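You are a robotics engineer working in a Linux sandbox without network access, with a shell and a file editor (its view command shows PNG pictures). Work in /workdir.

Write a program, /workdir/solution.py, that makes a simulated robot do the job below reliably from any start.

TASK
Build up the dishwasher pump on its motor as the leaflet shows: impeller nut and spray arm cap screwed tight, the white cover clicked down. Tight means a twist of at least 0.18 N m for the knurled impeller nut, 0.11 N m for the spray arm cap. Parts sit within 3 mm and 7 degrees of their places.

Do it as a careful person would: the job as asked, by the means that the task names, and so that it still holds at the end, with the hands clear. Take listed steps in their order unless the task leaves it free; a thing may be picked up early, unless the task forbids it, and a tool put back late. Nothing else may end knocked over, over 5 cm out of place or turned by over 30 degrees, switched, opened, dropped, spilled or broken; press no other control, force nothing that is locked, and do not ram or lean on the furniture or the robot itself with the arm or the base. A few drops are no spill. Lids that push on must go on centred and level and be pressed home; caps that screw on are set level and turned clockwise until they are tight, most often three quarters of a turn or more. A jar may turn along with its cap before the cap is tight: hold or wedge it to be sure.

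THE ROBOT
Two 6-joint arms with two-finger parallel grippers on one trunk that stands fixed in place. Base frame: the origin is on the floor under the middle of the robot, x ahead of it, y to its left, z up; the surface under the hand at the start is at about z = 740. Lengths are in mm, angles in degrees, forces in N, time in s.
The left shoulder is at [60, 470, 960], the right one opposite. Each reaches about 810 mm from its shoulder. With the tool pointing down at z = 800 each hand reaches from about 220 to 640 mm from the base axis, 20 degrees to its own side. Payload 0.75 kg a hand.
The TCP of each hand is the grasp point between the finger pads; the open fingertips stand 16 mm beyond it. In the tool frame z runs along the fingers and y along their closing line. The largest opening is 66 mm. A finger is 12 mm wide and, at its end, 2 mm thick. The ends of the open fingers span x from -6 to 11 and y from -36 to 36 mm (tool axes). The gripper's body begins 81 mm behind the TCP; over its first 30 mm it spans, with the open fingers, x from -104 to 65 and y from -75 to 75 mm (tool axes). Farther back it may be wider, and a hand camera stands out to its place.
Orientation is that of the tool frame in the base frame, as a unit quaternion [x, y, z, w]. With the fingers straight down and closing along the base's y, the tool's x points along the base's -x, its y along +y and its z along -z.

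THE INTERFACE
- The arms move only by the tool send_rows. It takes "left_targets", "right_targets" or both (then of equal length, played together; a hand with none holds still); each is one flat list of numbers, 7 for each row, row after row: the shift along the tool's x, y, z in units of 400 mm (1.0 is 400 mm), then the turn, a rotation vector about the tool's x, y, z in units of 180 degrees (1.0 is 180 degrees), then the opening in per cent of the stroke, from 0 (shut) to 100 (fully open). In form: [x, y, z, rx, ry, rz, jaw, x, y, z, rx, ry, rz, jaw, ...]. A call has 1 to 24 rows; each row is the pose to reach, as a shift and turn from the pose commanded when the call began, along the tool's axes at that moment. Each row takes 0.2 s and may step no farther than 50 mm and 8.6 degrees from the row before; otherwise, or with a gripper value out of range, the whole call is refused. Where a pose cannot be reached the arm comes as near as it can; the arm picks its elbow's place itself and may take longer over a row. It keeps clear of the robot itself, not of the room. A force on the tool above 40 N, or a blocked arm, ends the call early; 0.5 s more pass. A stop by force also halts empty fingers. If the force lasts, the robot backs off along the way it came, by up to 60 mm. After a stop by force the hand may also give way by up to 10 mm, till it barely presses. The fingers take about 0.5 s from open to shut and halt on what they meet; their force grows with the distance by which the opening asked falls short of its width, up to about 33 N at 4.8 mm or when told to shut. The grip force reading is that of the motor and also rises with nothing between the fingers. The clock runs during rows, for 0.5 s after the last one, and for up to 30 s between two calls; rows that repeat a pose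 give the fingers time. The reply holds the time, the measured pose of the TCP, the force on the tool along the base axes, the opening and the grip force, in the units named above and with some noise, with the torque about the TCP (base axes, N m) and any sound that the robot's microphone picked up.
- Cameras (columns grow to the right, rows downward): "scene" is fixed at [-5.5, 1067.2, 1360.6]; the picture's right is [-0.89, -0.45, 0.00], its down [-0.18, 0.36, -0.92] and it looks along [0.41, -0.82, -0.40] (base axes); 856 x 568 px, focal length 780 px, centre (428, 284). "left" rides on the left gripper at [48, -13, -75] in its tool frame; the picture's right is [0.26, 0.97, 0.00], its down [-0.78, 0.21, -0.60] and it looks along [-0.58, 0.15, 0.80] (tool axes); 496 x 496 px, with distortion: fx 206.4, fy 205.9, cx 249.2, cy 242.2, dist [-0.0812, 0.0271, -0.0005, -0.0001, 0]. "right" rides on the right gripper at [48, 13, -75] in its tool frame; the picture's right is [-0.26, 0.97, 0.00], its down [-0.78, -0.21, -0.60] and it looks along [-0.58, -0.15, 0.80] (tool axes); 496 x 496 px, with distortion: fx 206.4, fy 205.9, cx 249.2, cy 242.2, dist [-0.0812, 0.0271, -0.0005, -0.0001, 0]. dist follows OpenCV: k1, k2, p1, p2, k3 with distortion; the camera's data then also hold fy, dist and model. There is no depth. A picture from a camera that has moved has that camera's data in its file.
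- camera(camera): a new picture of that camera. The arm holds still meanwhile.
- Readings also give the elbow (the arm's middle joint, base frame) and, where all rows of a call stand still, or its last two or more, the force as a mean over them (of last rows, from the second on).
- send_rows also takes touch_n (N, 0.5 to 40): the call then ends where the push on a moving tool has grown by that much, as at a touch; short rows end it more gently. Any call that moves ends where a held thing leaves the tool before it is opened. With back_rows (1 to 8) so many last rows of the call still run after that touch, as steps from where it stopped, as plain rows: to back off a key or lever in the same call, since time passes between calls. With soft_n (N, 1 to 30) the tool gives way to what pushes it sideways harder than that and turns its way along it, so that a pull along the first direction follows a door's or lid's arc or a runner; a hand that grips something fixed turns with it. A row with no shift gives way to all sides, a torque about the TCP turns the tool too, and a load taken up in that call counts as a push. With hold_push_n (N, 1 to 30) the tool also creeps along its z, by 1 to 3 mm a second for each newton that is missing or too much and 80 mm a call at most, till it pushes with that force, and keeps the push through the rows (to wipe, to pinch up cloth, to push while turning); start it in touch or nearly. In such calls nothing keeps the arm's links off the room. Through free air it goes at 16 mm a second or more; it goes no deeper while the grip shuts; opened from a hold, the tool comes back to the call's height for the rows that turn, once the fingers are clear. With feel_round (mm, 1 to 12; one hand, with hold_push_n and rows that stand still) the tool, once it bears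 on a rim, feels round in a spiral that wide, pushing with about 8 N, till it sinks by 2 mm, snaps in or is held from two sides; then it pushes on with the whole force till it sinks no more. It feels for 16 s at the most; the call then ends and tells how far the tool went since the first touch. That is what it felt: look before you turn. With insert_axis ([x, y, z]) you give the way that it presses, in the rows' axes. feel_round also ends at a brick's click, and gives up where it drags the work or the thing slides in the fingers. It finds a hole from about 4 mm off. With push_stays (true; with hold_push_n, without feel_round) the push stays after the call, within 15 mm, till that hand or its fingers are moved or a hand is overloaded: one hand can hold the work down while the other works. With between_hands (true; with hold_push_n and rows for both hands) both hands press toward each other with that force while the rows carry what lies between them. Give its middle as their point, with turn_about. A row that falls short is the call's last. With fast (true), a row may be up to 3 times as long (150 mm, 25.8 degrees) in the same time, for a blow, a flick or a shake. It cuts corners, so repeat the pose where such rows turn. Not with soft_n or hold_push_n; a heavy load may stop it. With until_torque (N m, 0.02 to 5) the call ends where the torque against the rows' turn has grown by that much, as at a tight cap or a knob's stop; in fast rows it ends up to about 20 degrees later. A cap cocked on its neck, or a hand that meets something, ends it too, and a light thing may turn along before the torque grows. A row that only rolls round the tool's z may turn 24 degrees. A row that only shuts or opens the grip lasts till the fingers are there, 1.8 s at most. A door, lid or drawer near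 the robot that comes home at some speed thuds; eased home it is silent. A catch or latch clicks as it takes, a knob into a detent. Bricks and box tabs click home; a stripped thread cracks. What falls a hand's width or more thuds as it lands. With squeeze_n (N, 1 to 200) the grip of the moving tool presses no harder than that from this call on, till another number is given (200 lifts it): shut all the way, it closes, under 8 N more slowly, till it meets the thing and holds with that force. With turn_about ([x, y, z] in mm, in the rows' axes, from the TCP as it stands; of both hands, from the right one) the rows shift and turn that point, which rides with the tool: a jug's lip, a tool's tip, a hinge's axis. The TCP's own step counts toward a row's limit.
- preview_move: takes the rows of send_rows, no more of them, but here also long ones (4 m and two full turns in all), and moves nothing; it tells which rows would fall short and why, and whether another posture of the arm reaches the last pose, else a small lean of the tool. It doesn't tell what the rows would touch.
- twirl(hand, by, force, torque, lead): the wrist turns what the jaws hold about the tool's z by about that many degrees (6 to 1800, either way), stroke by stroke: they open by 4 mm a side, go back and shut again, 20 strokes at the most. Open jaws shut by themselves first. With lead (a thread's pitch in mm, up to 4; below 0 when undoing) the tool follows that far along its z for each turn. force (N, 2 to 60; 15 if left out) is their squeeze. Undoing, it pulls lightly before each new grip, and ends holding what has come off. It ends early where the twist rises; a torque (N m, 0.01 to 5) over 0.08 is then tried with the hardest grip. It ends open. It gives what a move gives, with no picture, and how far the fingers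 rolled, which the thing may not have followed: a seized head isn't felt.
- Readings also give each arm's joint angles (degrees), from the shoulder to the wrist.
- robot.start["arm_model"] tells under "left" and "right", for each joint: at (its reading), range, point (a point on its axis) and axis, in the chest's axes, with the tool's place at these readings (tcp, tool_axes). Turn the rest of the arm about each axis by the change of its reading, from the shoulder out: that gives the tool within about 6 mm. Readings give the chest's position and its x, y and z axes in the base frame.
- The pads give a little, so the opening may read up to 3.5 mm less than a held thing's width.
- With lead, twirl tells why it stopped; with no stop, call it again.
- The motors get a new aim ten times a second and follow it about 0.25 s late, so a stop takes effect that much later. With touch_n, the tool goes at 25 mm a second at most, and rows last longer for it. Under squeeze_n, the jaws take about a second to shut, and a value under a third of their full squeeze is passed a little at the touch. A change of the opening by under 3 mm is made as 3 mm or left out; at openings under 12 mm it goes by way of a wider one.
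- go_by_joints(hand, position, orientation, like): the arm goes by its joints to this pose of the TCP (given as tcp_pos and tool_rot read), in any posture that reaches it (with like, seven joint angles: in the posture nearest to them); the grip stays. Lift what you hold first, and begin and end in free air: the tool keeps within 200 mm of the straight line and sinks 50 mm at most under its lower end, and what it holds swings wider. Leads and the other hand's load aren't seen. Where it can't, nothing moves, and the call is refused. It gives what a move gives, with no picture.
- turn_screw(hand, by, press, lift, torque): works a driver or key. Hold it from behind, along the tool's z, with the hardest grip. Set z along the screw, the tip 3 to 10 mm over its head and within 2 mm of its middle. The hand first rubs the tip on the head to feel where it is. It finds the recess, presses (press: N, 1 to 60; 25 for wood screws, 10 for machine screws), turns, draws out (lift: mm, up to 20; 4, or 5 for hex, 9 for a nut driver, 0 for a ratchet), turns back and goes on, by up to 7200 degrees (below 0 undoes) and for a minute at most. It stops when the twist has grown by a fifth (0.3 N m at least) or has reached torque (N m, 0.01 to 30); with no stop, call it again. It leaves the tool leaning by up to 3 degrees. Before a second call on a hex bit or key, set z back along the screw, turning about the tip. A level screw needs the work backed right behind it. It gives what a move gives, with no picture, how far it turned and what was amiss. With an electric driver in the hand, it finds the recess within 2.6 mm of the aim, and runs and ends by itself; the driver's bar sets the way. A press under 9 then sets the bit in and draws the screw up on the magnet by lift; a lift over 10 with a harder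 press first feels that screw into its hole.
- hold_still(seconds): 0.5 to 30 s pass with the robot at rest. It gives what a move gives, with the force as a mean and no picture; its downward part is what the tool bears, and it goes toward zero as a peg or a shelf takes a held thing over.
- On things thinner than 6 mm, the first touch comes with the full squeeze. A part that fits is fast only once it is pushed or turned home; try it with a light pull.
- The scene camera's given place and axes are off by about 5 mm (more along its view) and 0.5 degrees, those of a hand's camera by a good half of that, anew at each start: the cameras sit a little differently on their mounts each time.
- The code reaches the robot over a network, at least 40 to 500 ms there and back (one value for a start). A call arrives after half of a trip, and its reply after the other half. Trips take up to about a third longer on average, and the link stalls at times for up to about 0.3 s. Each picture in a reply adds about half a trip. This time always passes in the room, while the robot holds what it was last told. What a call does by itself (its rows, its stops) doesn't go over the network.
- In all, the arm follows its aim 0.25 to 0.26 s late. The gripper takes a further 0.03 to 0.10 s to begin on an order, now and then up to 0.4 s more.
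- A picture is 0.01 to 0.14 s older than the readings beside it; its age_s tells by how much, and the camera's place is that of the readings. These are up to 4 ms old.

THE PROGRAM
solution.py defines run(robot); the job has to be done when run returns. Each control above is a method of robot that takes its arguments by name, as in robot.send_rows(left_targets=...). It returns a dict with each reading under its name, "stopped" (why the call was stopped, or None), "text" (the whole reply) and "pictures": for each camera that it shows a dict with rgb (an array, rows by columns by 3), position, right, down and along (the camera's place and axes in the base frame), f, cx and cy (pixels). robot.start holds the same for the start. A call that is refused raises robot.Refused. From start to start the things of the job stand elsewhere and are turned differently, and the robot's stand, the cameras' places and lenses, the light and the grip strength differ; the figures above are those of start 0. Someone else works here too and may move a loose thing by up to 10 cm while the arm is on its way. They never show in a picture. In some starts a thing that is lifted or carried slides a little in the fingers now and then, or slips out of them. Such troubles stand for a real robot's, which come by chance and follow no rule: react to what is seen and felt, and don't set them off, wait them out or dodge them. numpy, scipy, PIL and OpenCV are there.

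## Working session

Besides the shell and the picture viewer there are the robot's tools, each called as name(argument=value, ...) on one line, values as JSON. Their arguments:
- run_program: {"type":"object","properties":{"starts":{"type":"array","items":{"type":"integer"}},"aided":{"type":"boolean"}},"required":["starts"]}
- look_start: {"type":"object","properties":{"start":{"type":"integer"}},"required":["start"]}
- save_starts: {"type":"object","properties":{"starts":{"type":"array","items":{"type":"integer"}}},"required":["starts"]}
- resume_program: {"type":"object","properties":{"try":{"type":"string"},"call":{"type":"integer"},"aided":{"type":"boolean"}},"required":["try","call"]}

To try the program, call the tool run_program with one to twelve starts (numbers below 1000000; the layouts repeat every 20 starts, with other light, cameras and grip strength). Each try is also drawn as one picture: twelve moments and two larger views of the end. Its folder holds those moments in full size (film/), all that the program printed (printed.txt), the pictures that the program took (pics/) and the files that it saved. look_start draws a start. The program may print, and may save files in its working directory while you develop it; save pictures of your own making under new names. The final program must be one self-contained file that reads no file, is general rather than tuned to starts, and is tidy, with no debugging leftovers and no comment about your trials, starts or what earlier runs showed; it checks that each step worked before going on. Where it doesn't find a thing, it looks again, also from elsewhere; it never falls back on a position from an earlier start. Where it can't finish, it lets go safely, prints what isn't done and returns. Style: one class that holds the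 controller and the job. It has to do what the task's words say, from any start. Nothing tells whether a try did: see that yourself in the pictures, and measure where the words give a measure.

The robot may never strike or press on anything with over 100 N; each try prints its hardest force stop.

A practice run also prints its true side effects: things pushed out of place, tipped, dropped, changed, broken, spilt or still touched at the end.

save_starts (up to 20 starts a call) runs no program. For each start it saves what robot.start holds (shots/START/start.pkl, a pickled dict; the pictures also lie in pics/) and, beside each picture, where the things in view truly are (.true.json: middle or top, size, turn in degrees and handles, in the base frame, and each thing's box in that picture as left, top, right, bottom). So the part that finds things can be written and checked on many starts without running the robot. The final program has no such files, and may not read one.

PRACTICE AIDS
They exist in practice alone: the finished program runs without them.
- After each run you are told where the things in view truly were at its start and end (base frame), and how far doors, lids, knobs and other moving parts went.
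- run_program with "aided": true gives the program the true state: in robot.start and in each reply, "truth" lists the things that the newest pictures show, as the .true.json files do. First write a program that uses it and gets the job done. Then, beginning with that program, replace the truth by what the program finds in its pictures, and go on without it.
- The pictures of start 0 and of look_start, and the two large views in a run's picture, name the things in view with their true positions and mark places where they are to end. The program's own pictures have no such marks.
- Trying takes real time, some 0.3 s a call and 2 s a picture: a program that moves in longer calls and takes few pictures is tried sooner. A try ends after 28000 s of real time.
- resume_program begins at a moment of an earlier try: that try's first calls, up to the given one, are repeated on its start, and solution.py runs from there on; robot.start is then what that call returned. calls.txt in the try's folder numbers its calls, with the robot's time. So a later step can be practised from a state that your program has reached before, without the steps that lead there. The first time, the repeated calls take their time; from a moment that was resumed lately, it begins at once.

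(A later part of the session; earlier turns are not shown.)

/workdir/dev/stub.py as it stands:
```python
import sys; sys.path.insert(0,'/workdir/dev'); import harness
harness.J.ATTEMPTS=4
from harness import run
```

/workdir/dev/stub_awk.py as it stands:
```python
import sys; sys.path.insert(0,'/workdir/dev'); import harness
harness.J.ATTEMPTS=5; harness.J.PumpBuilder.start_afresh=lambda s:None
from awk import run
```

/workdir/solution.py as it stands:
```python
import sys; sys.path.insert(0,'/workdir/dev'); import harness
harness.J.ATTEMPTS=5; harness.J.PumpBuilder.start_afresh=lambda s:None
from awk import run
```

```bash
cd /workdir
for r in runs/066_*; do echo "== $r"; grep -E 'DROP|LIES|TROUBLE|found' $r/trace.txt | grep -v 'TROUBLE dropped\|motor is not\|LIES motor' | sed -E 's/\.0([],])/\1/g; s/TROUBLE the //' | awk '/LIES/{next}{print}' | cut -c1-100; done
```

```text
== runs/066_start124
[116] DROP seal rim [147.  184.8  20. ]
[127] found 146.7 187.5 4.0 t0.0 (146 188 4 t22)
[132] seal is not where it was
[138] found 124.0 207.7 4.0 t0.0 (124 208 4 t0)
[210] DROP green impeller motor [64.8 82.3 86. ]
[219] found 63.4 83.4 -0.0 t0.0 (63 84 0 t0)
[297] DROP plate rim [142.4 167.2  20. ]
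[308] found 141.9 166.6 -0.0 t0.0 (141 168 -4 t13)
[383] DROP washer motor [ 49.2  71.  102.5]
[394] found 47.0 63.4 -0.0 t0.0 (46 64 0 t0)
[416] washer lay awkwardly; it is put back and taken anew
[445] found 93.7 221.1 4.0 t0.0 (93 221 4 t0)
[519] DROP blue impeller motor [-31.1 102.5  90. ]
[528] found -33.4 102.3 -0.0 t0.0 (-34 103 0 t0)
[595] DROP nut motor [ 46.9  71.4 101. ]
[606] found 41.8 75.3 0.0 t0.0 (41 76 0 t0)
[626] nut lay awkwardly; it is put back and taken anew
[654] found 258.1 250.7 4.0 t0.0 (257 251 4 t0)
[969] DROP lower ring motor [-46.6 -87.6 154.7]
[980] found -48.7 -89.5 -0.0 t0.0 (-50 -90 -2 t22)
[986] lower ring is not where it was
[995] found -48.7 -89.5 -0.0 t0.0 (-50 -90 -2 t22)
[1001] lower ring is not where it was
[1008] found -48.8 -89.5 -0.0 t0.0 (-50 -90 -2 t22)
[1014] lower ring is not where it was
[1021] found -48.7 -89.3 -0.0 t0.0 (-50 -90 -2 t22)
[1032] lower ring is not where it was
== runs/066_start133
[49] found 445.3 -41.5 0.0 t0.0 (451 -44 0 t0)
[114] DROP seal motor [ 11.2  86.7 102. ]
[125] found 10.6 87.1 -0.0 t0.0 (11 87 0 t0)
[198] DROP green impeller motor [74.4 77.8 86. ]
[207] found 73.6 77.2 0.0 t0.0 (74 77 0 t0)
[283] DROP plate rim [112.5 114.4  20. ]
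[294] found 112.2 115.3 10.1 t11.6 (113 113 -4 t12)
[312] plate lay awkwardly; it is put back and taken anew
[339] found 40.1 391.1 4.0 t0.0 (42 391 4 t0)
[409] DROP washer rim [156.7 132.4  20. ]
[420] found 156.5 139.3 4.0 t0.0 (156 137 4 t32)
[440] washer cannot be brought there as it sits in the fingers
[465] found 157.7 139.1 4.0 t0.0 (157 137 4 t30)
[485] washer cannot be brought there as it sits in the fingers
[505] found 160.2 166.6 4.0 t0.0 (162 164 4 t172)
[574] DROP blue impeller rim [100.9 155.8  20. ]
[584] found 100.2 160.1 4.0 t0.1 (101 159 3 t8)
[652] DROP nut motor [ 63.2  66.5 101. ]
[663] found 64.8 49.1 0.0 t0.0 (65 49 0 t0)
[677] TROUBLE a move was refused: it found no way there; nothing moved
[690] TROUBLE a move was refused: it found no way there; nothing moved
[1033] DROP lower ring motor [-49.9 -84.7 154.7]
[1044] found -51.5 -86.0 -0.0 t0.0 (-51 -87 0 t0)
[1054] lower ring is not where it was
[1063] found -49.0 -87.6 -0.0 t0.0 (-51 -87 0 t0)
[1073] lower ring is not where it was
[1082] found -49.0 -87.6 0.0 t0.0 (-51 -87 0 t0)
[1092] lower ring is not where it was
[1101] found -49.1 -87.6 -0.0 t0.0 (-51 -87 0 t0)
[1123] lower ring lay awkwardly; it is put back and taken anew
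== runs/066_start134
[112] DROP seal motor [ 47.3  76.6 102. ]
[123] found 44.8 77.4 0.0 t0.0 (45 77 0 t0)
[196] DROP green impeller motor [ 10.7 102.1  86. ]
[205] found 10.1 102.5 0.0 t0.0 (10 102 0 t0)
[283] DROP plate rim [132.5 132.8  20. ]
[294] found 132.3 132.5 0.1 t0.0 (131 132 -3 t10)
[368] DROP washer rim [156.3 160.3  20. ]
[379] found 146.1 167.9 4.0 t0.0 (144 166 2 t31)
[406] washer cannot be brought there as it sits in the fingers
[431] found 148.4 166.0 4.0 t0.0 (148 163 1 t32)
[458] washer cannot be brought there as it sits in the fingers
[481] found 149.6 165.2 4.0 t0.0 (150 162 2 t29)
[512] washer cannot be brought there as it sits in the fingers
[536] found 152.1 163.0 4.0 t0.0 (152 160 2 t29)
[612] DROP blue impeller rim [148.3 144.5  20. ]
[622] found 149.5 141.8 8.0 t16.7 (150 137 -4 t18)
[641] blue impeller lay awkwardly; it is put back and taken anew
[667] found 187.3 225.0 4.0 t0.0 (189 223 4 t0)
[736] DROP nut motor [ -5.5  85.9 101. ]
[747] found -3.5 80.5 0.0 t0.0 (-4 80 0 t0)
[769] nut lay awkwardly; it is put back and taken anew
[798] found 267.9 231.2 4.0 t0.0 (270 228 4 t0)
[1127] DROP lower ring motor [-11.6 -96.3 154.7]
[1138] found -13.6 -83.4 -0.0 t0.0 (-14 -84 0 t0)
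[1161] lower ring lay awkwardly; it is put back and taken anew
[1192] found 73.6 -274.2 4.0 t0.0 (75 -277 4 t0)
[1317] DROP upper ring motor [ 10.5 -96.  155.9]
[1328] found 10.7 -84.1 -0.0 t0.0 (11 -85 0 t0)
[1348] upper ring lay awkwardly; it is put back and taken anew
[1378] found 68.9 -170.0 4.1 t0.0 (70 -171 4 t0)
[1451] DROP cap rim [ 153.9 -111.3   20. ]
[1463] found 155.1 -111.1 4.0 t0.0 (154 -111 12 t0)
== runs/066_start135
[40] found 431.0 54.7 -0.0 t0.0 (431 53 0 t0)
[105] DROP seal rim [166.5 126.8  20. ]
[149] seal is nowhere to be seen
[187] seal is nowhere to be seen
[225] seal is nowhere to be seen
== runs/066_start137
[102] DROP seal motor [ 14.6  89.5 102. ]
[113] found 13.2 91.5 0.0 t0.0 (13 92 0 t0)
[182] DROP green impeller motor [-16.5 103.   86. ]
[191] found -17.8 100.2 7.4 t14.2 (-18 97 -3 t15)
[207] green impeller lay awkwardly; it is put back and taken anew
[233] found 20.3 225.8 4.0 t0.1 (19 225 4 t0)
[309] DROP plate rim [109.3 137.8  20. ]
[328] found 110.3 136.4 4.9 t0.1 (108 139 8 t5)
[349] TROUBLE stopped (left hand): the held thing left the tool; the commanded pose is now the measu
[360] found 111.9 133.4 4.1 t0.0 (111 136 8 t5)
[431] DROP washer motor [ 15.1  88.5 102.5]
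[442] found 17.8 81.2 -0.0 t0.0 (17 82 0 t0)
[461] washer lay awkwardly; it is put back and taken anew
[488] found 46.0 161.4 4.0 t0.0 (45 162 4 t0)
[553] DROP blue impeller rim [154.9 136.   20. ]
[563] found 154.8 138.8 8.0 t9.2 (155 141 4 t10)
[578] blue impeller lay awkwardly; it is put back and taken anew
[603] found 127.3 195.4 4.0 t0.0 (127 196 4 t0)
[673] DROP nut rim [165.2 127.2  20. ]
[684] found 161.2 132.2 4.0 t0.0 (160 131 2 t29)
[704] nut cannot be brought there as it sits in the fingers
[730] found 164.1 131.1 4.0 t0.0 (163 129 2 t31)
[747] nut cannot be brought there as it sits in the fingers
[773] found 165.8 131.8 4.0 t0.0 (165 130 2 t29)
[793] nut cannot be brought there as it sits in the fingers
[819] found 168.0 128.9 4.0 t0.0 (167 127 3 t29)
[839] nut cannot be brought there as it sits in the fingers
== runs/066_start138
[105] DROP seal rim [160.4  85.7  20. ]
[116] found 162.3 86.6 4.0 t0.0 (161 87 2 t23)
[134] seal cannot be brought there as it sits in the fingers
[157] found 165.9 84.5 4.0 t0.0 (165 85 2 t26)
[180] seal cannot be brought there as it sits in the fingers
[204] found 166.5 85.4 4.0 t0.0 (166 86 2 t24)
[223] seal cannot be brought there as it sits in the fingers
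[248] found 168.7 84.1 4.0 t0.0 (168 85 2 t26)
[266] seal cannot be brought there as it sits in the fingers
```

```bash
cd /workdir && wc -l src/*.py && cat dev/mk.sh && ls runs | tail -20
```

```text
  255 src/a_head.py
  136 src/b_model.py
  417 src/c_vision.py
  209 src/d_motion.py
  497 src/e_job.py
 1514 total
#!/bin/bash
# mk.sh final|stub : writes solution.py
cd /workdir
if [ "$1" = final ]; then cat src/*.py > solution.py; else cp dev/stub.py solution.py; fi
python3 -m py_compile solution.py && wc -l solution.py
063_start119
063_start921
064_start120
064_start121
064_start123
064_start124
064_start126
064_start128
064_start129
064_start132
065_start1
065_start111
065_start116
065_start63
066_start124
066_start133
066_start134
066_start135
066_start137
066_start138
```

```bash
cd /workdir && cat src/a_head.py src/d_motion.py
```

```text
"""Builds up the dishwasher pump on its motor.

Every part is round, so it is found and measured by fitting its circles to the
edges in the hand cameras' pictures.  One Kalman filter holds the poses of the
parts together with the errors of both arms, so each picture also calibrates
the arm that took it.  Lengths are in mm, angles in degrees, forces in N.
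"""
import itertools
import re
from types import SimpleNamespace as Record

import cv2
import numpy as np
from scipy.spatial.transform import Rotation

UP = np.array([0., 0., 1.])
HANDS = ('left', 'right')

# The arms.
SIDE = {'left': 1, 'right': -1}
SHOULDER = {hand: np.array([60., 470. * SIDE[hand], 960.]) for hand in HANDS}
LINKS = np.array([[0, 0, 0], [59.5, 0, 300], [0, 0, 300], [0, 0, 0], [0, 0, 199.75], [0, 0, 0]])
JOINT_AXES = (2, 1, 1, 2, 1, 2)
REACH = 588                     # shoulder to wrist, with the elbow still a little bent
# How far a command must lead each joint to move it backward and forward against friction.
LEAD = np.array([[-.17, -.3, -.88, -.17, -.22, -.15], [.17, .55, .1, .17, .2, .15]])
LEAD_PER_MM = np.outer([-.00467, -.00172], np.eye(6)[1])        # grows with the wrist's reach
LEAST_STEP = np.array([.04, .08, .1, .1, .1, .2])               # a joint rests through smaller ones
LEARNING = np.array([.2, .5, .2, .15, .15, .1])                 # how fast the leads adapt
# Spread of an arm's errors: joint zeros, shift and tilt of its base, play at the tool.
ARM_SPREAD = np.array([1, 1, 1, 3.5, 2, 2.7, 4.5, 4, 3, .5, .5, .2, .2, .2, .6, .6, .6])

# One finger in the tool frame with the jaws shut: its sharp edges and its bulk.
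FINGER_EDGES = (((-1, .01, 15.3), (4, -.09, 16.1), 5),
                ((-19.13, 4.93, -34), (-2.39, .27, 13), 30),
                ((8.95, 4.35, 12), (13.57, 13.37, -10), 25))
FINGER_HULLS = (((8, 0, 16.8), (8, 2.4, 16.8), (-1.7, 0, 15.1), (-1.7, 2.4, 15.1),
                 (-23, 6, -45), (-23, 45, -45), (17, 5, -27), (17.3, 20.5, -27)),
                tuple((x, y, z) for y in (5.5, 45) for x, z in (
                    (17, -25), (27, -30), (32, -40), (28, -52), (-22, -45), (-30, -70), (10, -70))))
BODY = np.array([(x, y, -81) for x in np.linspace(-104, 65, 15) for y in np.linspace(-75, 75, 13)])
STROKE = 66.
FINGER_TINT = np.array([1.06, 1, .92])  # their colour in a light in which the grey parts look grey

TABLE, TRAY, RIM = 740., 744., 752.     # heights of the table, a tray's floor and its rim
TRAY_SPAN = np.array([158., 163.])      # from a tray's middle to that of its rim
OUTLINE_ERROR = .115            # pixels by which a measured outline is off as a whole
SEEN = .28                      # least fit of an outline at which a thing counts as seen
CLEARLY_SEEN = .35              # the same, where it is not known to be

# The things, measured from the middle of their foot.
#   tubes    solid rings (inner radius, outer radius, bottom, top)
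#   circles  sharp edges (radius, height); a negative radius is the edge of a hollow
#   walls    upright outlines (radius, bottom, top)
#   face     a circle on a plain upper face, and the colour there
SHAPES = {
    'motor': Record(
        tubes=((0, 62, 0, 42), (0, 69.8, 42, 46.5), (67, 69.8, 46.5, 56), (34.2, 37.7, 46.5, 70.2),
               (0, 5, 46.5, 111), (0, 3.8, 111, 123)),
        circles=((69.8, 56), (-67, 56), (37.7, 70.2), (-34.2, 70.2), (3.8, 123)),
        walls=(), face=(52, 46.5), colour='black'),
    'seal': Record(
        tubes=((5.45, 14, 1.2, 8.6),), circles=((14, 9), (14.1, 1.2), (-5.45, 8.5)),
        walls=((14.1, 1, 9),), face=(9.7, 9), colour='black'),
    'green impeller': Record(
        tubes=((5.3, 28.8, 0, 2), (5.3, 9.3, 2, 28.7)),
        circles=((29, 2.2), (9.4, 28.7), (-5.2, 28.8)),
        walls=(), face=(20, 3), colour='green'),
    'plate': Record(
        tubes=((10.7, 46, 0, 3), (38, 40.5, 3, 8.6), (10.7, 16.7, 3, 12.4)),
        circles=((46, 3.2), (-38, 8.7), (16.7, 12.3), (-10.7, 12.7)),
        walls=(), face=(28, 3), colour='pale'),
    'washer': Record(
        tubes=((5.6, 10.6, .8, 7.7),), circles=((10.6, 8), (10.9, .8), (-6, 7.8)),
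        walls=((10.7, 1, 8),), face=(8.3, 8), colour='yellow'),
    'blue impeller': Record(
        tubes=((5.3, 30, 0, 1.5), (5.3, 9.3, 1.5, 20)),
        circles=((30.1, 1.5), (9.3, 20), (-5.25, 20)),
        walls=(), face=(20, 3), colour='blue'),
    'nut': Record(
        tubes=((4.3, 12.5, .7, 11.4),), circles=((12.5, 12), (12.7, .7), (-4.25, 11.3)),
        walls=((12.5, 1, 12),), face=(8.5, 12), colour='pale'),
    'filter': Record(
        tubes=((61.5, 65.3, 0, 45),), circles=((65.3, 45), (-61.5, 45), (65.3, 0), (-61.5, 0)),
        walls=(), face=(63.3, 45), colour='pale'),
    'cover': Record(
        tubes=((0, 46.2, 0, 50), (0, 44.9, 50, 55), (8.5, 12, 55, 101.2)),
        circles=((44.9, 55), (46.3, 0), (12, 101.6), (-8.5, 101)),
        walls=((46.2, 0, 50), (12.2, 64, 100)), face=(32, 56), colour='pale'),
    'ring': Record(
        tubes=((13.3, 19.9, 1.2, 7.7),), circles=((19.8, 8), (20.1, 1.3), (-13.3, 7.5), (-13.2, 1.2)),
        walls=((20, 1, 8),), face=(16.6, 8), colour='red'),
    'spray arm': Record(
        tubes=((13.3, 24.7, .9, 17.2),), circles=((24.7, 17.8), (-13.2, 17), (-13.3, .9)),
        walls=(), face=(19, 18), colour='pale'),
    'cap': Record(
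        tubes=((0, 19.6, 2, 15), (0, 16.9, 15, 22)), circles=((16.9, 22), (19.7, 2)),
        walls=((19.7, 2, 15),), face=(13.5, 22), colour='black'),
}
SHAPES['lower ring'] = SHAPES['upper ring'] = SHAPES.pop('ring')
BLADE_EDGE = np.linspace((32, 17, 13), (140, 11, 13), 28)       # of the spray arm
ASIDE = {'filter': 63.3}        # how far from its axis a part is gripped, if not across it
SLANT = 40                      # lean at which the fingers get at a part that lies by the motor
BLADE_HEADING = 15              # set down like this, the blades stay clear of both trays

# The parts in the leaflet's order.
#   width, grip   how wide the part is between the pads, and the fingertips' height over its foot
#   onto, mouth   what it goes over, and the height at which it begins to
#   let_go, seat  heights of its foot when the fingers open, and when it is in place
PARTS = {name: Record(**dict(zip(('hand', 'width', 'grip', 'squeeze', 'onto', 'mouth', 'let_go', 'seat'), row)))
         for name, *row in (
             ('seal', 'left', 28, 1, 10, 'motor', 123, 62, 46),
             ('green impeller', 'left', 19, 17, 20, 'motor', 123, 60, 55),
             ('plate', 'left', 33.5, 5, 20, 'motor', 84, 73, 70),
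             ('washer', 'left', 22, .5, 20, 'motor', 123, 88, 84),
             ('blue impeller', 'left', 18.5, 13, 20, 'motor', 123, 96, 92),
             ('nut', 'left', 25.5, 2, 20, 'motor', 123, 118.5, 112),
             ('filter', 'left', 3.8, 29, 20, 'motor', 56, 47.5, 46),
             ('cover', 'right', 25, 62, 30, 'motor', 86, 77.5, 74),
             ('lower ring', 'right', 40, .5, 20, 'cover', 176, 137, 133),
             ('spray arm', 'right', 50, 4, 25, 'cover', 176, 144, 141),
             ('upper ring', 'right', 40, .5, 20, 'cover', 176, 162, 159),
             ('cap', 'right', 39.5, 4, 20, 'cover', 177, 173.5, 167))}
# How a threaded part is run down and how it is tightened: the squeezes that take hold of it, and the
# twist (N m) that ends a stroke.  The cap is taken softly, as a side force pulls the cover off its catch.
THREADS = {'nut': (((200,), .21), ((200,), .21)),
           'cap': (((3,), .07), ((6, 200), .16))}

# The corners of the part of the table on which the motor and each hand's parts can be.
REGIONS = {'motor': ((230, -230), (730, 230)), 'left': ((200, -180), (780, 560)), 'right': ((200, -600), (780, 180))}
# Where each hand looks from (x, y to its own side, z, lean), first and when something is missing.
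SURVEY = ((380, 140, 960, 0), (540, 130, 980, 15), (560, 380, 980, 0), (380, 400, 960, 0))
SEARCH = ((300, 250, 980, 0), (470, 260, 960, 0), (580, 250, 960, 15), (420, 30, 990, 15),
          (480, 480, 960, 0))
PARK = (300, 420, 1000, 20)
ATTEMPTS = 7                    # for each part


class Trouble(Exception):
    """A step did not go as it should; lost names a thing whose place is now in doubt."""

    def __init__(self, message, lost=None):
        super().__init__(message)
        self.lost = lost


def radius_of(name):
    return max(tube[1] for tube in SHAPES[name].tubes)


def top_of(name):
    return max(tube[3] for tube in SHAPES[name].tubes)


def turn(vector):
    """Rotation matrix of a rotation vector."""
    return cv2.Rodrigues(np.radians(np.asarray(vector, float)))[0]


def turn_of(matrix):
    """Rotation vector of a rotation matrix."""
    return Rotation.from_matrix(matrix).as_rotvec(degrees=True)


def pointing(heading, lean):
    """Tool axes with the fingers down, their tips leaning out along the heading."""
    return turn([0, 0, heading]) @ turn([0, 180 - lean, 0])


def bearing(hand, place):
    """Heading from a hand's shoulder to a place."""
    away = place - SHOULDER[hand]
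    return np.degrees(np.arctan2(away[1], away[0]))


def stretch(hand, place, axes):
    """Distance from shoulder to wrist with the tool at this pose."""
    return np.linalg.norm(place - axes @ LINKS[4] - SHOULDER[hand])


def least_lean(hand, place, heading=None):
    """How far the tool has to lean to reach a place."""
    heading = bearing(hand, place) if heading is None else heading
    return next((lean for lean in range(60) if stretch(hand, place, pointing(heading, lean)) <= REACH), 60)


def within_reach(name, place):
    """Whether a thing could be gripped at this place on the table."""
    hands = [PARTS[name].hand] if name in PARTS else HANDS
    return any(least_lean(hand, np.r_[place, TABLE + 60]) <= 45 for hand in hands)


def unit(vectors):
    return vectors / (np.linalg.norm(vectors, axis=-1, keepdims=True) + 1e-12)


def circle(radius, height, count):
    angle = np.arange(count) * 2 * np.pi / count
    return np.c_[radius * np.cos(angle), radius * np.sin(angle), np.full(count, height)]


def sample(image, pixels, mode=cv2.INTER_LINEAR):
    """The image at a two-dimensional array of pixel positions."""
    return cv2.remap(image, pixels.astype(np.float32), None, mode)


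def edge_field(image):
    """Each pixel's edge direction, as its doubled angle, fading to zero off an edge."""
    gx = cv2.Sobel(image, cv2.CV_32F, 1, 0, scale=1 / 8)
    gy = cv2.Sobel(image, cv2.CV_32F, 0, 1, scale=1 / 8)
    power = (gx * gx + gy * gy).mean(2)
    field = np.dstack([(gx * gx - gy * gy).mean(2), 2 * (gx * gy).mean(2)])
    return field / (cv2.dilate(power, np.ones((3, 3), np.uint8)) + 2.5)[..., None]


def doubled(normals):
    return np.stack([normals[..., 0] ** 2 - normals[..., 1] ** 2,
                     2 * normals[..., 0] * normals[..., 1]], -1)


def square_grid(half):
    return np.dstack(np.meshgrid(*[np.arange(-half, half + 1.)] * 2))


def correlate(field, normals, weights):
    """How well the edges around each pixel agree with a pattern of weighted normals."""
    kernel = doubled(normals) * weights[..., None]
    return sum(cv2.filter2D(field[..., k], -1, kernel[..., k], borderType=cv2.BORDER_CONSTANT) for k in (0, 1))


def blocked(points, eye, tubes, margin):
    """Whether the tubes, shrunk by the margin, stand between each point and the eye."""
    ray = eye - points
    rise = np.where(np.abs(ray[:, 2]) < 1e-6, 1e-6, ray[:, 2])
    a = (ray[:, :2] ** 2).sum(1) + 1e-12
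    b = (points[:, :2] * ray[:, :2]).sum(1)
    c = (points[:, :2] ** 2).sum(1)
    hit = np.zeros(len(points), bool)
    for inner, outer, bottom, top in tubes:
        ends = np.sort(np.clip((np.array([[bottom + margin], [top - margin]]) - points[:, 2]) / rise,
                               0, 1), 0)
        along = np.vstack([ends, np.clip(-b / a, *ends)])
        radius = np.sqrt(np.maximum(a * along ** 2 + 2 * b * along + c, 0))
        hit |= ((ends[1] > ends[0]) & (radius[2] < outer - margin)
                & (radius[:2].max(0) > (inner + margin if inner else -1)))
    return hit


def behind_blades(points, eye):
    """Whether the spray arm's blades stand between each point and the eye."""
    share = (BLADE_EDGE[0, 2] - points[:, 2]) / (eye[2] - points[:, 2] + 1e-9)
    out, aside, _ = np.abs(points + share[:, None] * (eye - points)).T
    return (share > 0) & (share < 1) & (out > 16) & (out < 150) & (aside < 22 - out / 18)


    # ------------------------------------------------------------------ moving

    def call(self, control, **arguments):
        """Runs one control of the robot and takes in its readings.  Gives the reason for a stop."""
        try:
            self.reply = getattr(self.robot, control)(**arguments)
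        except self.robot.Refused as refusal:
            raise Trouble(f'a move was refused: {refusal}') from refusal
        self.listen(self.reply)
        for hand, arm in self.arms.items():
            arm.joints = self.joints(hand, *self.reading(hand))
        return self.reply['stopped']

    def listen(self, reply):
        """The cover snaps as it goes home, and pops as it comes off."""
        for sound in re.findall(r'snap|pop', reply['text'].partition('heard')[2]):
            self.clicked = sound == 'snap'

    def drive(self, hand, joints, touching=False):
        """Takes an arm to these angles, leading each joint by its friction.

        What the joints miss by in free air corrects the leads.
        """
        arm, sign = self.arms[hand], -SIDE[hand]
        place, axes, _ = self.chain(hand, joints)
        reach = np.hypot(*(place - axes @ LINKS[4] - SHOULDER[hand])[:2])
        backward, forward = LEAD + LEAD_PER_MM * reach + arm.trim
        way = np.clip((joints - arm.joints) / LEAST_STEP, -1, 1)
        aim = joints + (forward + backward) / 2 + way * (forward - backward) / 2
        place, axes, _ = self.chain(hand, aim)
        stopped = self.call('go_by_joints', hand=hand, position=place.tolist(),
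                            orientation=Rotation.from_matrix(axes).as_quat().tolist(),
                            like=np.insert(aim * [sign, 1, 1, sign, 1, sign], 2, 0).tolist())
        if stopped:
            raise Trouble(stopped)
        if not touching:
            miss = np.clip(joints - arm.joints, -.5, .5) * [way == -1, way == 1]
            arm.trim = np.clip(arm.trim + LEARNING * miss, -.8, .8)

    def relax(self, hand):
        """Lets an arm rest where it has got to, pressing on nothing."""
        self.drive(hand, self.arms[hand].joints)

    def move(self, hand, place, axes, step=120, touching=False):
        """Takes the tool along a straight line to a pose, drawn in wherever that is out of reach."""
        start, frame = self.tool(hand)
        swing = turn_of(frame.T @ axes)
        count = int(max(np.linalg.norm(place - start) / step, np.linalg.norm(swing) / 30)) + 1
        for share in np.arange(1, count + 1) / count:
            goal = start + share * (place - start), frame @ turn(share * swing)
            while stretch(hand, *goal) > REACH + 9:
                goal[0][:2] += unit(SHOULDER[hand][:2] - goal[0][:2]) / 2
            self.drive(hand, self.solve(self.tool, hand, *goal, self.arms[hand].joints, calm=.06), touching)

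    def settle(self, hand, place, axes):
        """Moves to a pose close by, several times if friction keeps the tool from getting there."""
        for _ in range(5):
            self.move(hand, place, axes, touching=True)
            if (np.abs(self.tool(hand)[0] - place) < (.7, .7, 1.5)).all():
                break

    def send(self, hand, rolls, **options):
        """Sends rows that only roll the tool and work its jaws.  Gives the reason for a stop."""
        rows = [float(x) for roll in rolls for x in (0, 0, 0, 0, 0, roll / 180, self.arms[hand].jaw)]
        return self.call('send_rows', **{hand + '_targets': rows}, **options)

    def set_jaws(self, hand, gap, **options):
        jaw = float(np.clip(100 * gap / STROKE, 0, 100))
        if jaw != self.arms[hand].jaw or options:
            self.relax(hand)
            self.arms[hand].jaw = jaw
            self.send(hand, [0, 0], **options)

    def gap(self, hand):
        return self.reply[hand + '_finger_gap']

    @staticmethod
    def nearest_hand(place):
        return min(HANDS, key=lambda hand: np.linalg.norm(place - SHOULDER[hand]))

    def held(self, hand):
        return next((name for name, support in self.support.items() if support == hand), None)

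    def safe_height(self, hand):
        """Height at which the tool, with what it holds, passes over everything."""
        held = self.held(hand)
        hang = max(18, self.tool(hand)[0][2] - self.foot(held)[2] if held else 0)
        tops = [self.foot(name)[2] + top_of(name) for name in self.support if name != held]
        tops += [TABLE + top_of('motor')] + [TABLE + PARTS[name].seat + top_of(name) for name in self.done]
        return max(tops) + hang + 24

    def above(self, hand, place, axes):
        """A pose raised to a safe height."""
        return np.r_[place[:2], max(place[2], self.safe_height(hand))], axes

    def rise(self, hand):
        if self.tool(hand)[0][2] < self.safe_height(hand) - 5:
            self.move(hand, *self.above(hand, *self.tool(hand)), step=50)

    def travel(self, hand, place, axes, step=120):
        """Goes up, across and down to a pose; an empty hand opens wide on the way."""
        self.rise(hand)
        if not self.held(hand):
            self.set_jaws(hand, STROKE)
        if place[2] < self.safe_height(hand) - 5:
            self.move(hand, *self.above(hand, place, axes))
        self.move(hand, place, axes, step=step)

    def station(self, hand, x, y, z, lean):
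        place = np.array([x, y * SIDE[hand], z], float)
        self.travel(hand, place, pointing(bearing(hand, place), lean))

    def take_turn(self, hand):
        """Parks the other hand, if it is not parked yet."""
        other = HANDS[hand == 'left']
        if np.linalg.norm(self.tool(other)[0] - np.multiply(PARK[:3], [1, SIDE[other], 1])) > 60:
            self.station(other, *PARK)

    # ------------------------------------------------------------------ looking

    def picture(self, hand):
        reply = self.robot.camera(camera=hand)
        self.listen(reply)
        return self.view_of(hand, reply['pictures'][hand])

    def doubt(self, name, slack):
        """Allows that a thing has shifted by about so many mm, in the ways that it can."""
        ways = {'table': (1, 1, 0, 0, 0), 'motor': (.15, .15, 1, .7, .7)}.get(self.support[name], (.8, .3, 1, .5, 2))
        self.loosen(name, slack * np.array(ways))

    def check(self, view, name, slack):
        """Makes sure that a picture shows a thing within about so many mm of its believed place."""
        self.doubt(name, slack)
        fits, marks = self.measure(view), [self.landmark(name)]
        if name == 'motor' and 'cover' in self.on_motor():
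            marks.append('cover')       # the spray arm may hide the filter
        if max(fits.get(mark, 0) for mark in marks) < SEEN:
            raise Trouble(f'the {name} is not where it was', name)

    def survey(self):
        """Looks over the table with both hands and finds the motor and the parts."""
        for hand in reversed(HANDS):
            views = []
            self.take_turn(hand)
            for station in SURVEY:
                self.station(hand, *station)
                views.append(self.picture(hand))
            self.station(hand, *PARK)
            self.calibrate_mount(views)
            names = [name for name in SHAPES
                     if name not in self.support and (name == 'motor' or PARTS[name].hand == hand)]
            for name in sorted(names, key=lambda n: (SHAPES[n].colour in ('pale', 'black'), -radius_of(n))):
                self.find(name, views)
            for view in views:
                self.measure(view)
            self.trays[hand] = self.find_tray(views)
            for name in names:
                if name in PARTS and name in self.support and self.beyond_rim(self.foot(name)) > 0:
                    self.find(name, views)      # once more, at the height of the table
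        self.spots.update({name: self.foot(name) for name in PARTS if self.support.get(name) == 'table'})

    def search_table(self, name, near):
        """Looks for a thing on the table from more and more places.  Gives whether it is found."""
        hand = self.nearest_hand(near) if name == 'motor' else PARTS[name].hand
        x, y = near[0], near[1] * SIDE[hand]
        lean = least_lean(hand, np.r_[near[:2], 980])
        stations = sorted(SURVEY + SEARCH, key=lambda station: np.hypot(station[0] - x, station[1] - y))
        self.take_turn(hand)
        views = []
        for station in [(x, y, 980, lean)] * (lean < 35) + stations:
            self.station(hand, *station)
            views.append(self.picture(hand))
            self.measure(views[-1])
            if self.find(name, views[-3:]) or name in PARTS and self.find(name, views[-1:], leaning=True):
                return True
        return False

    def search_stack(self, name):
        """Looks for a part at any height on the shaft or tower.  Gives whether it is found."""
        part, hand = PARTS[name], PARTS[name].hand
        place = np.r_[self.foot('motor')[:2], max(TABLE + part.mouth + top_of(name) + 35, self.safe_height(hand))]
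        self.take_turn(hand)
        self.travel(hand, place, pointing(bearing(hand, place), least_lean(hand, place)))
        view = self.picture(hand)
        self.check(view, 'motor', 4)

        def fit(height):
            self.set_on_motor(name, height)
            return self.fit_of(view, name)

        seated = fit(part.seat)
        self.set_on_motor(name, max(np.arange(part.seat, part.mouth + 6), key=fit))
        best = self.follow(view, name)
        if best < CLEARLY_SEEN or not self.colour_fits(view, name):
            del self.support[name]
        elif seated > .6 * best:
            self.set_on_motor(name, part.seat)
        return name in self.support

    def search(self, name):
        """Finds a thing whose place is in doubt."""
        near = self.foot(name) if name in self.support else self.spots.get(name, np.array([450, 0, TABLE]))
        if name == 'motor':
            found = self.search_table(name, near)
        else:
            self.support.pop(name, None)
            at_motor = np.hypot(*(near - self.foot('motor'))[:2]) < 100
            found = at_motor and self.search_stack(name) or self.search_table(name, near) or self.search_stack(name)
        if not found:
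            raise Trouble(f'the {name} is nowhere to be seen', name)
```

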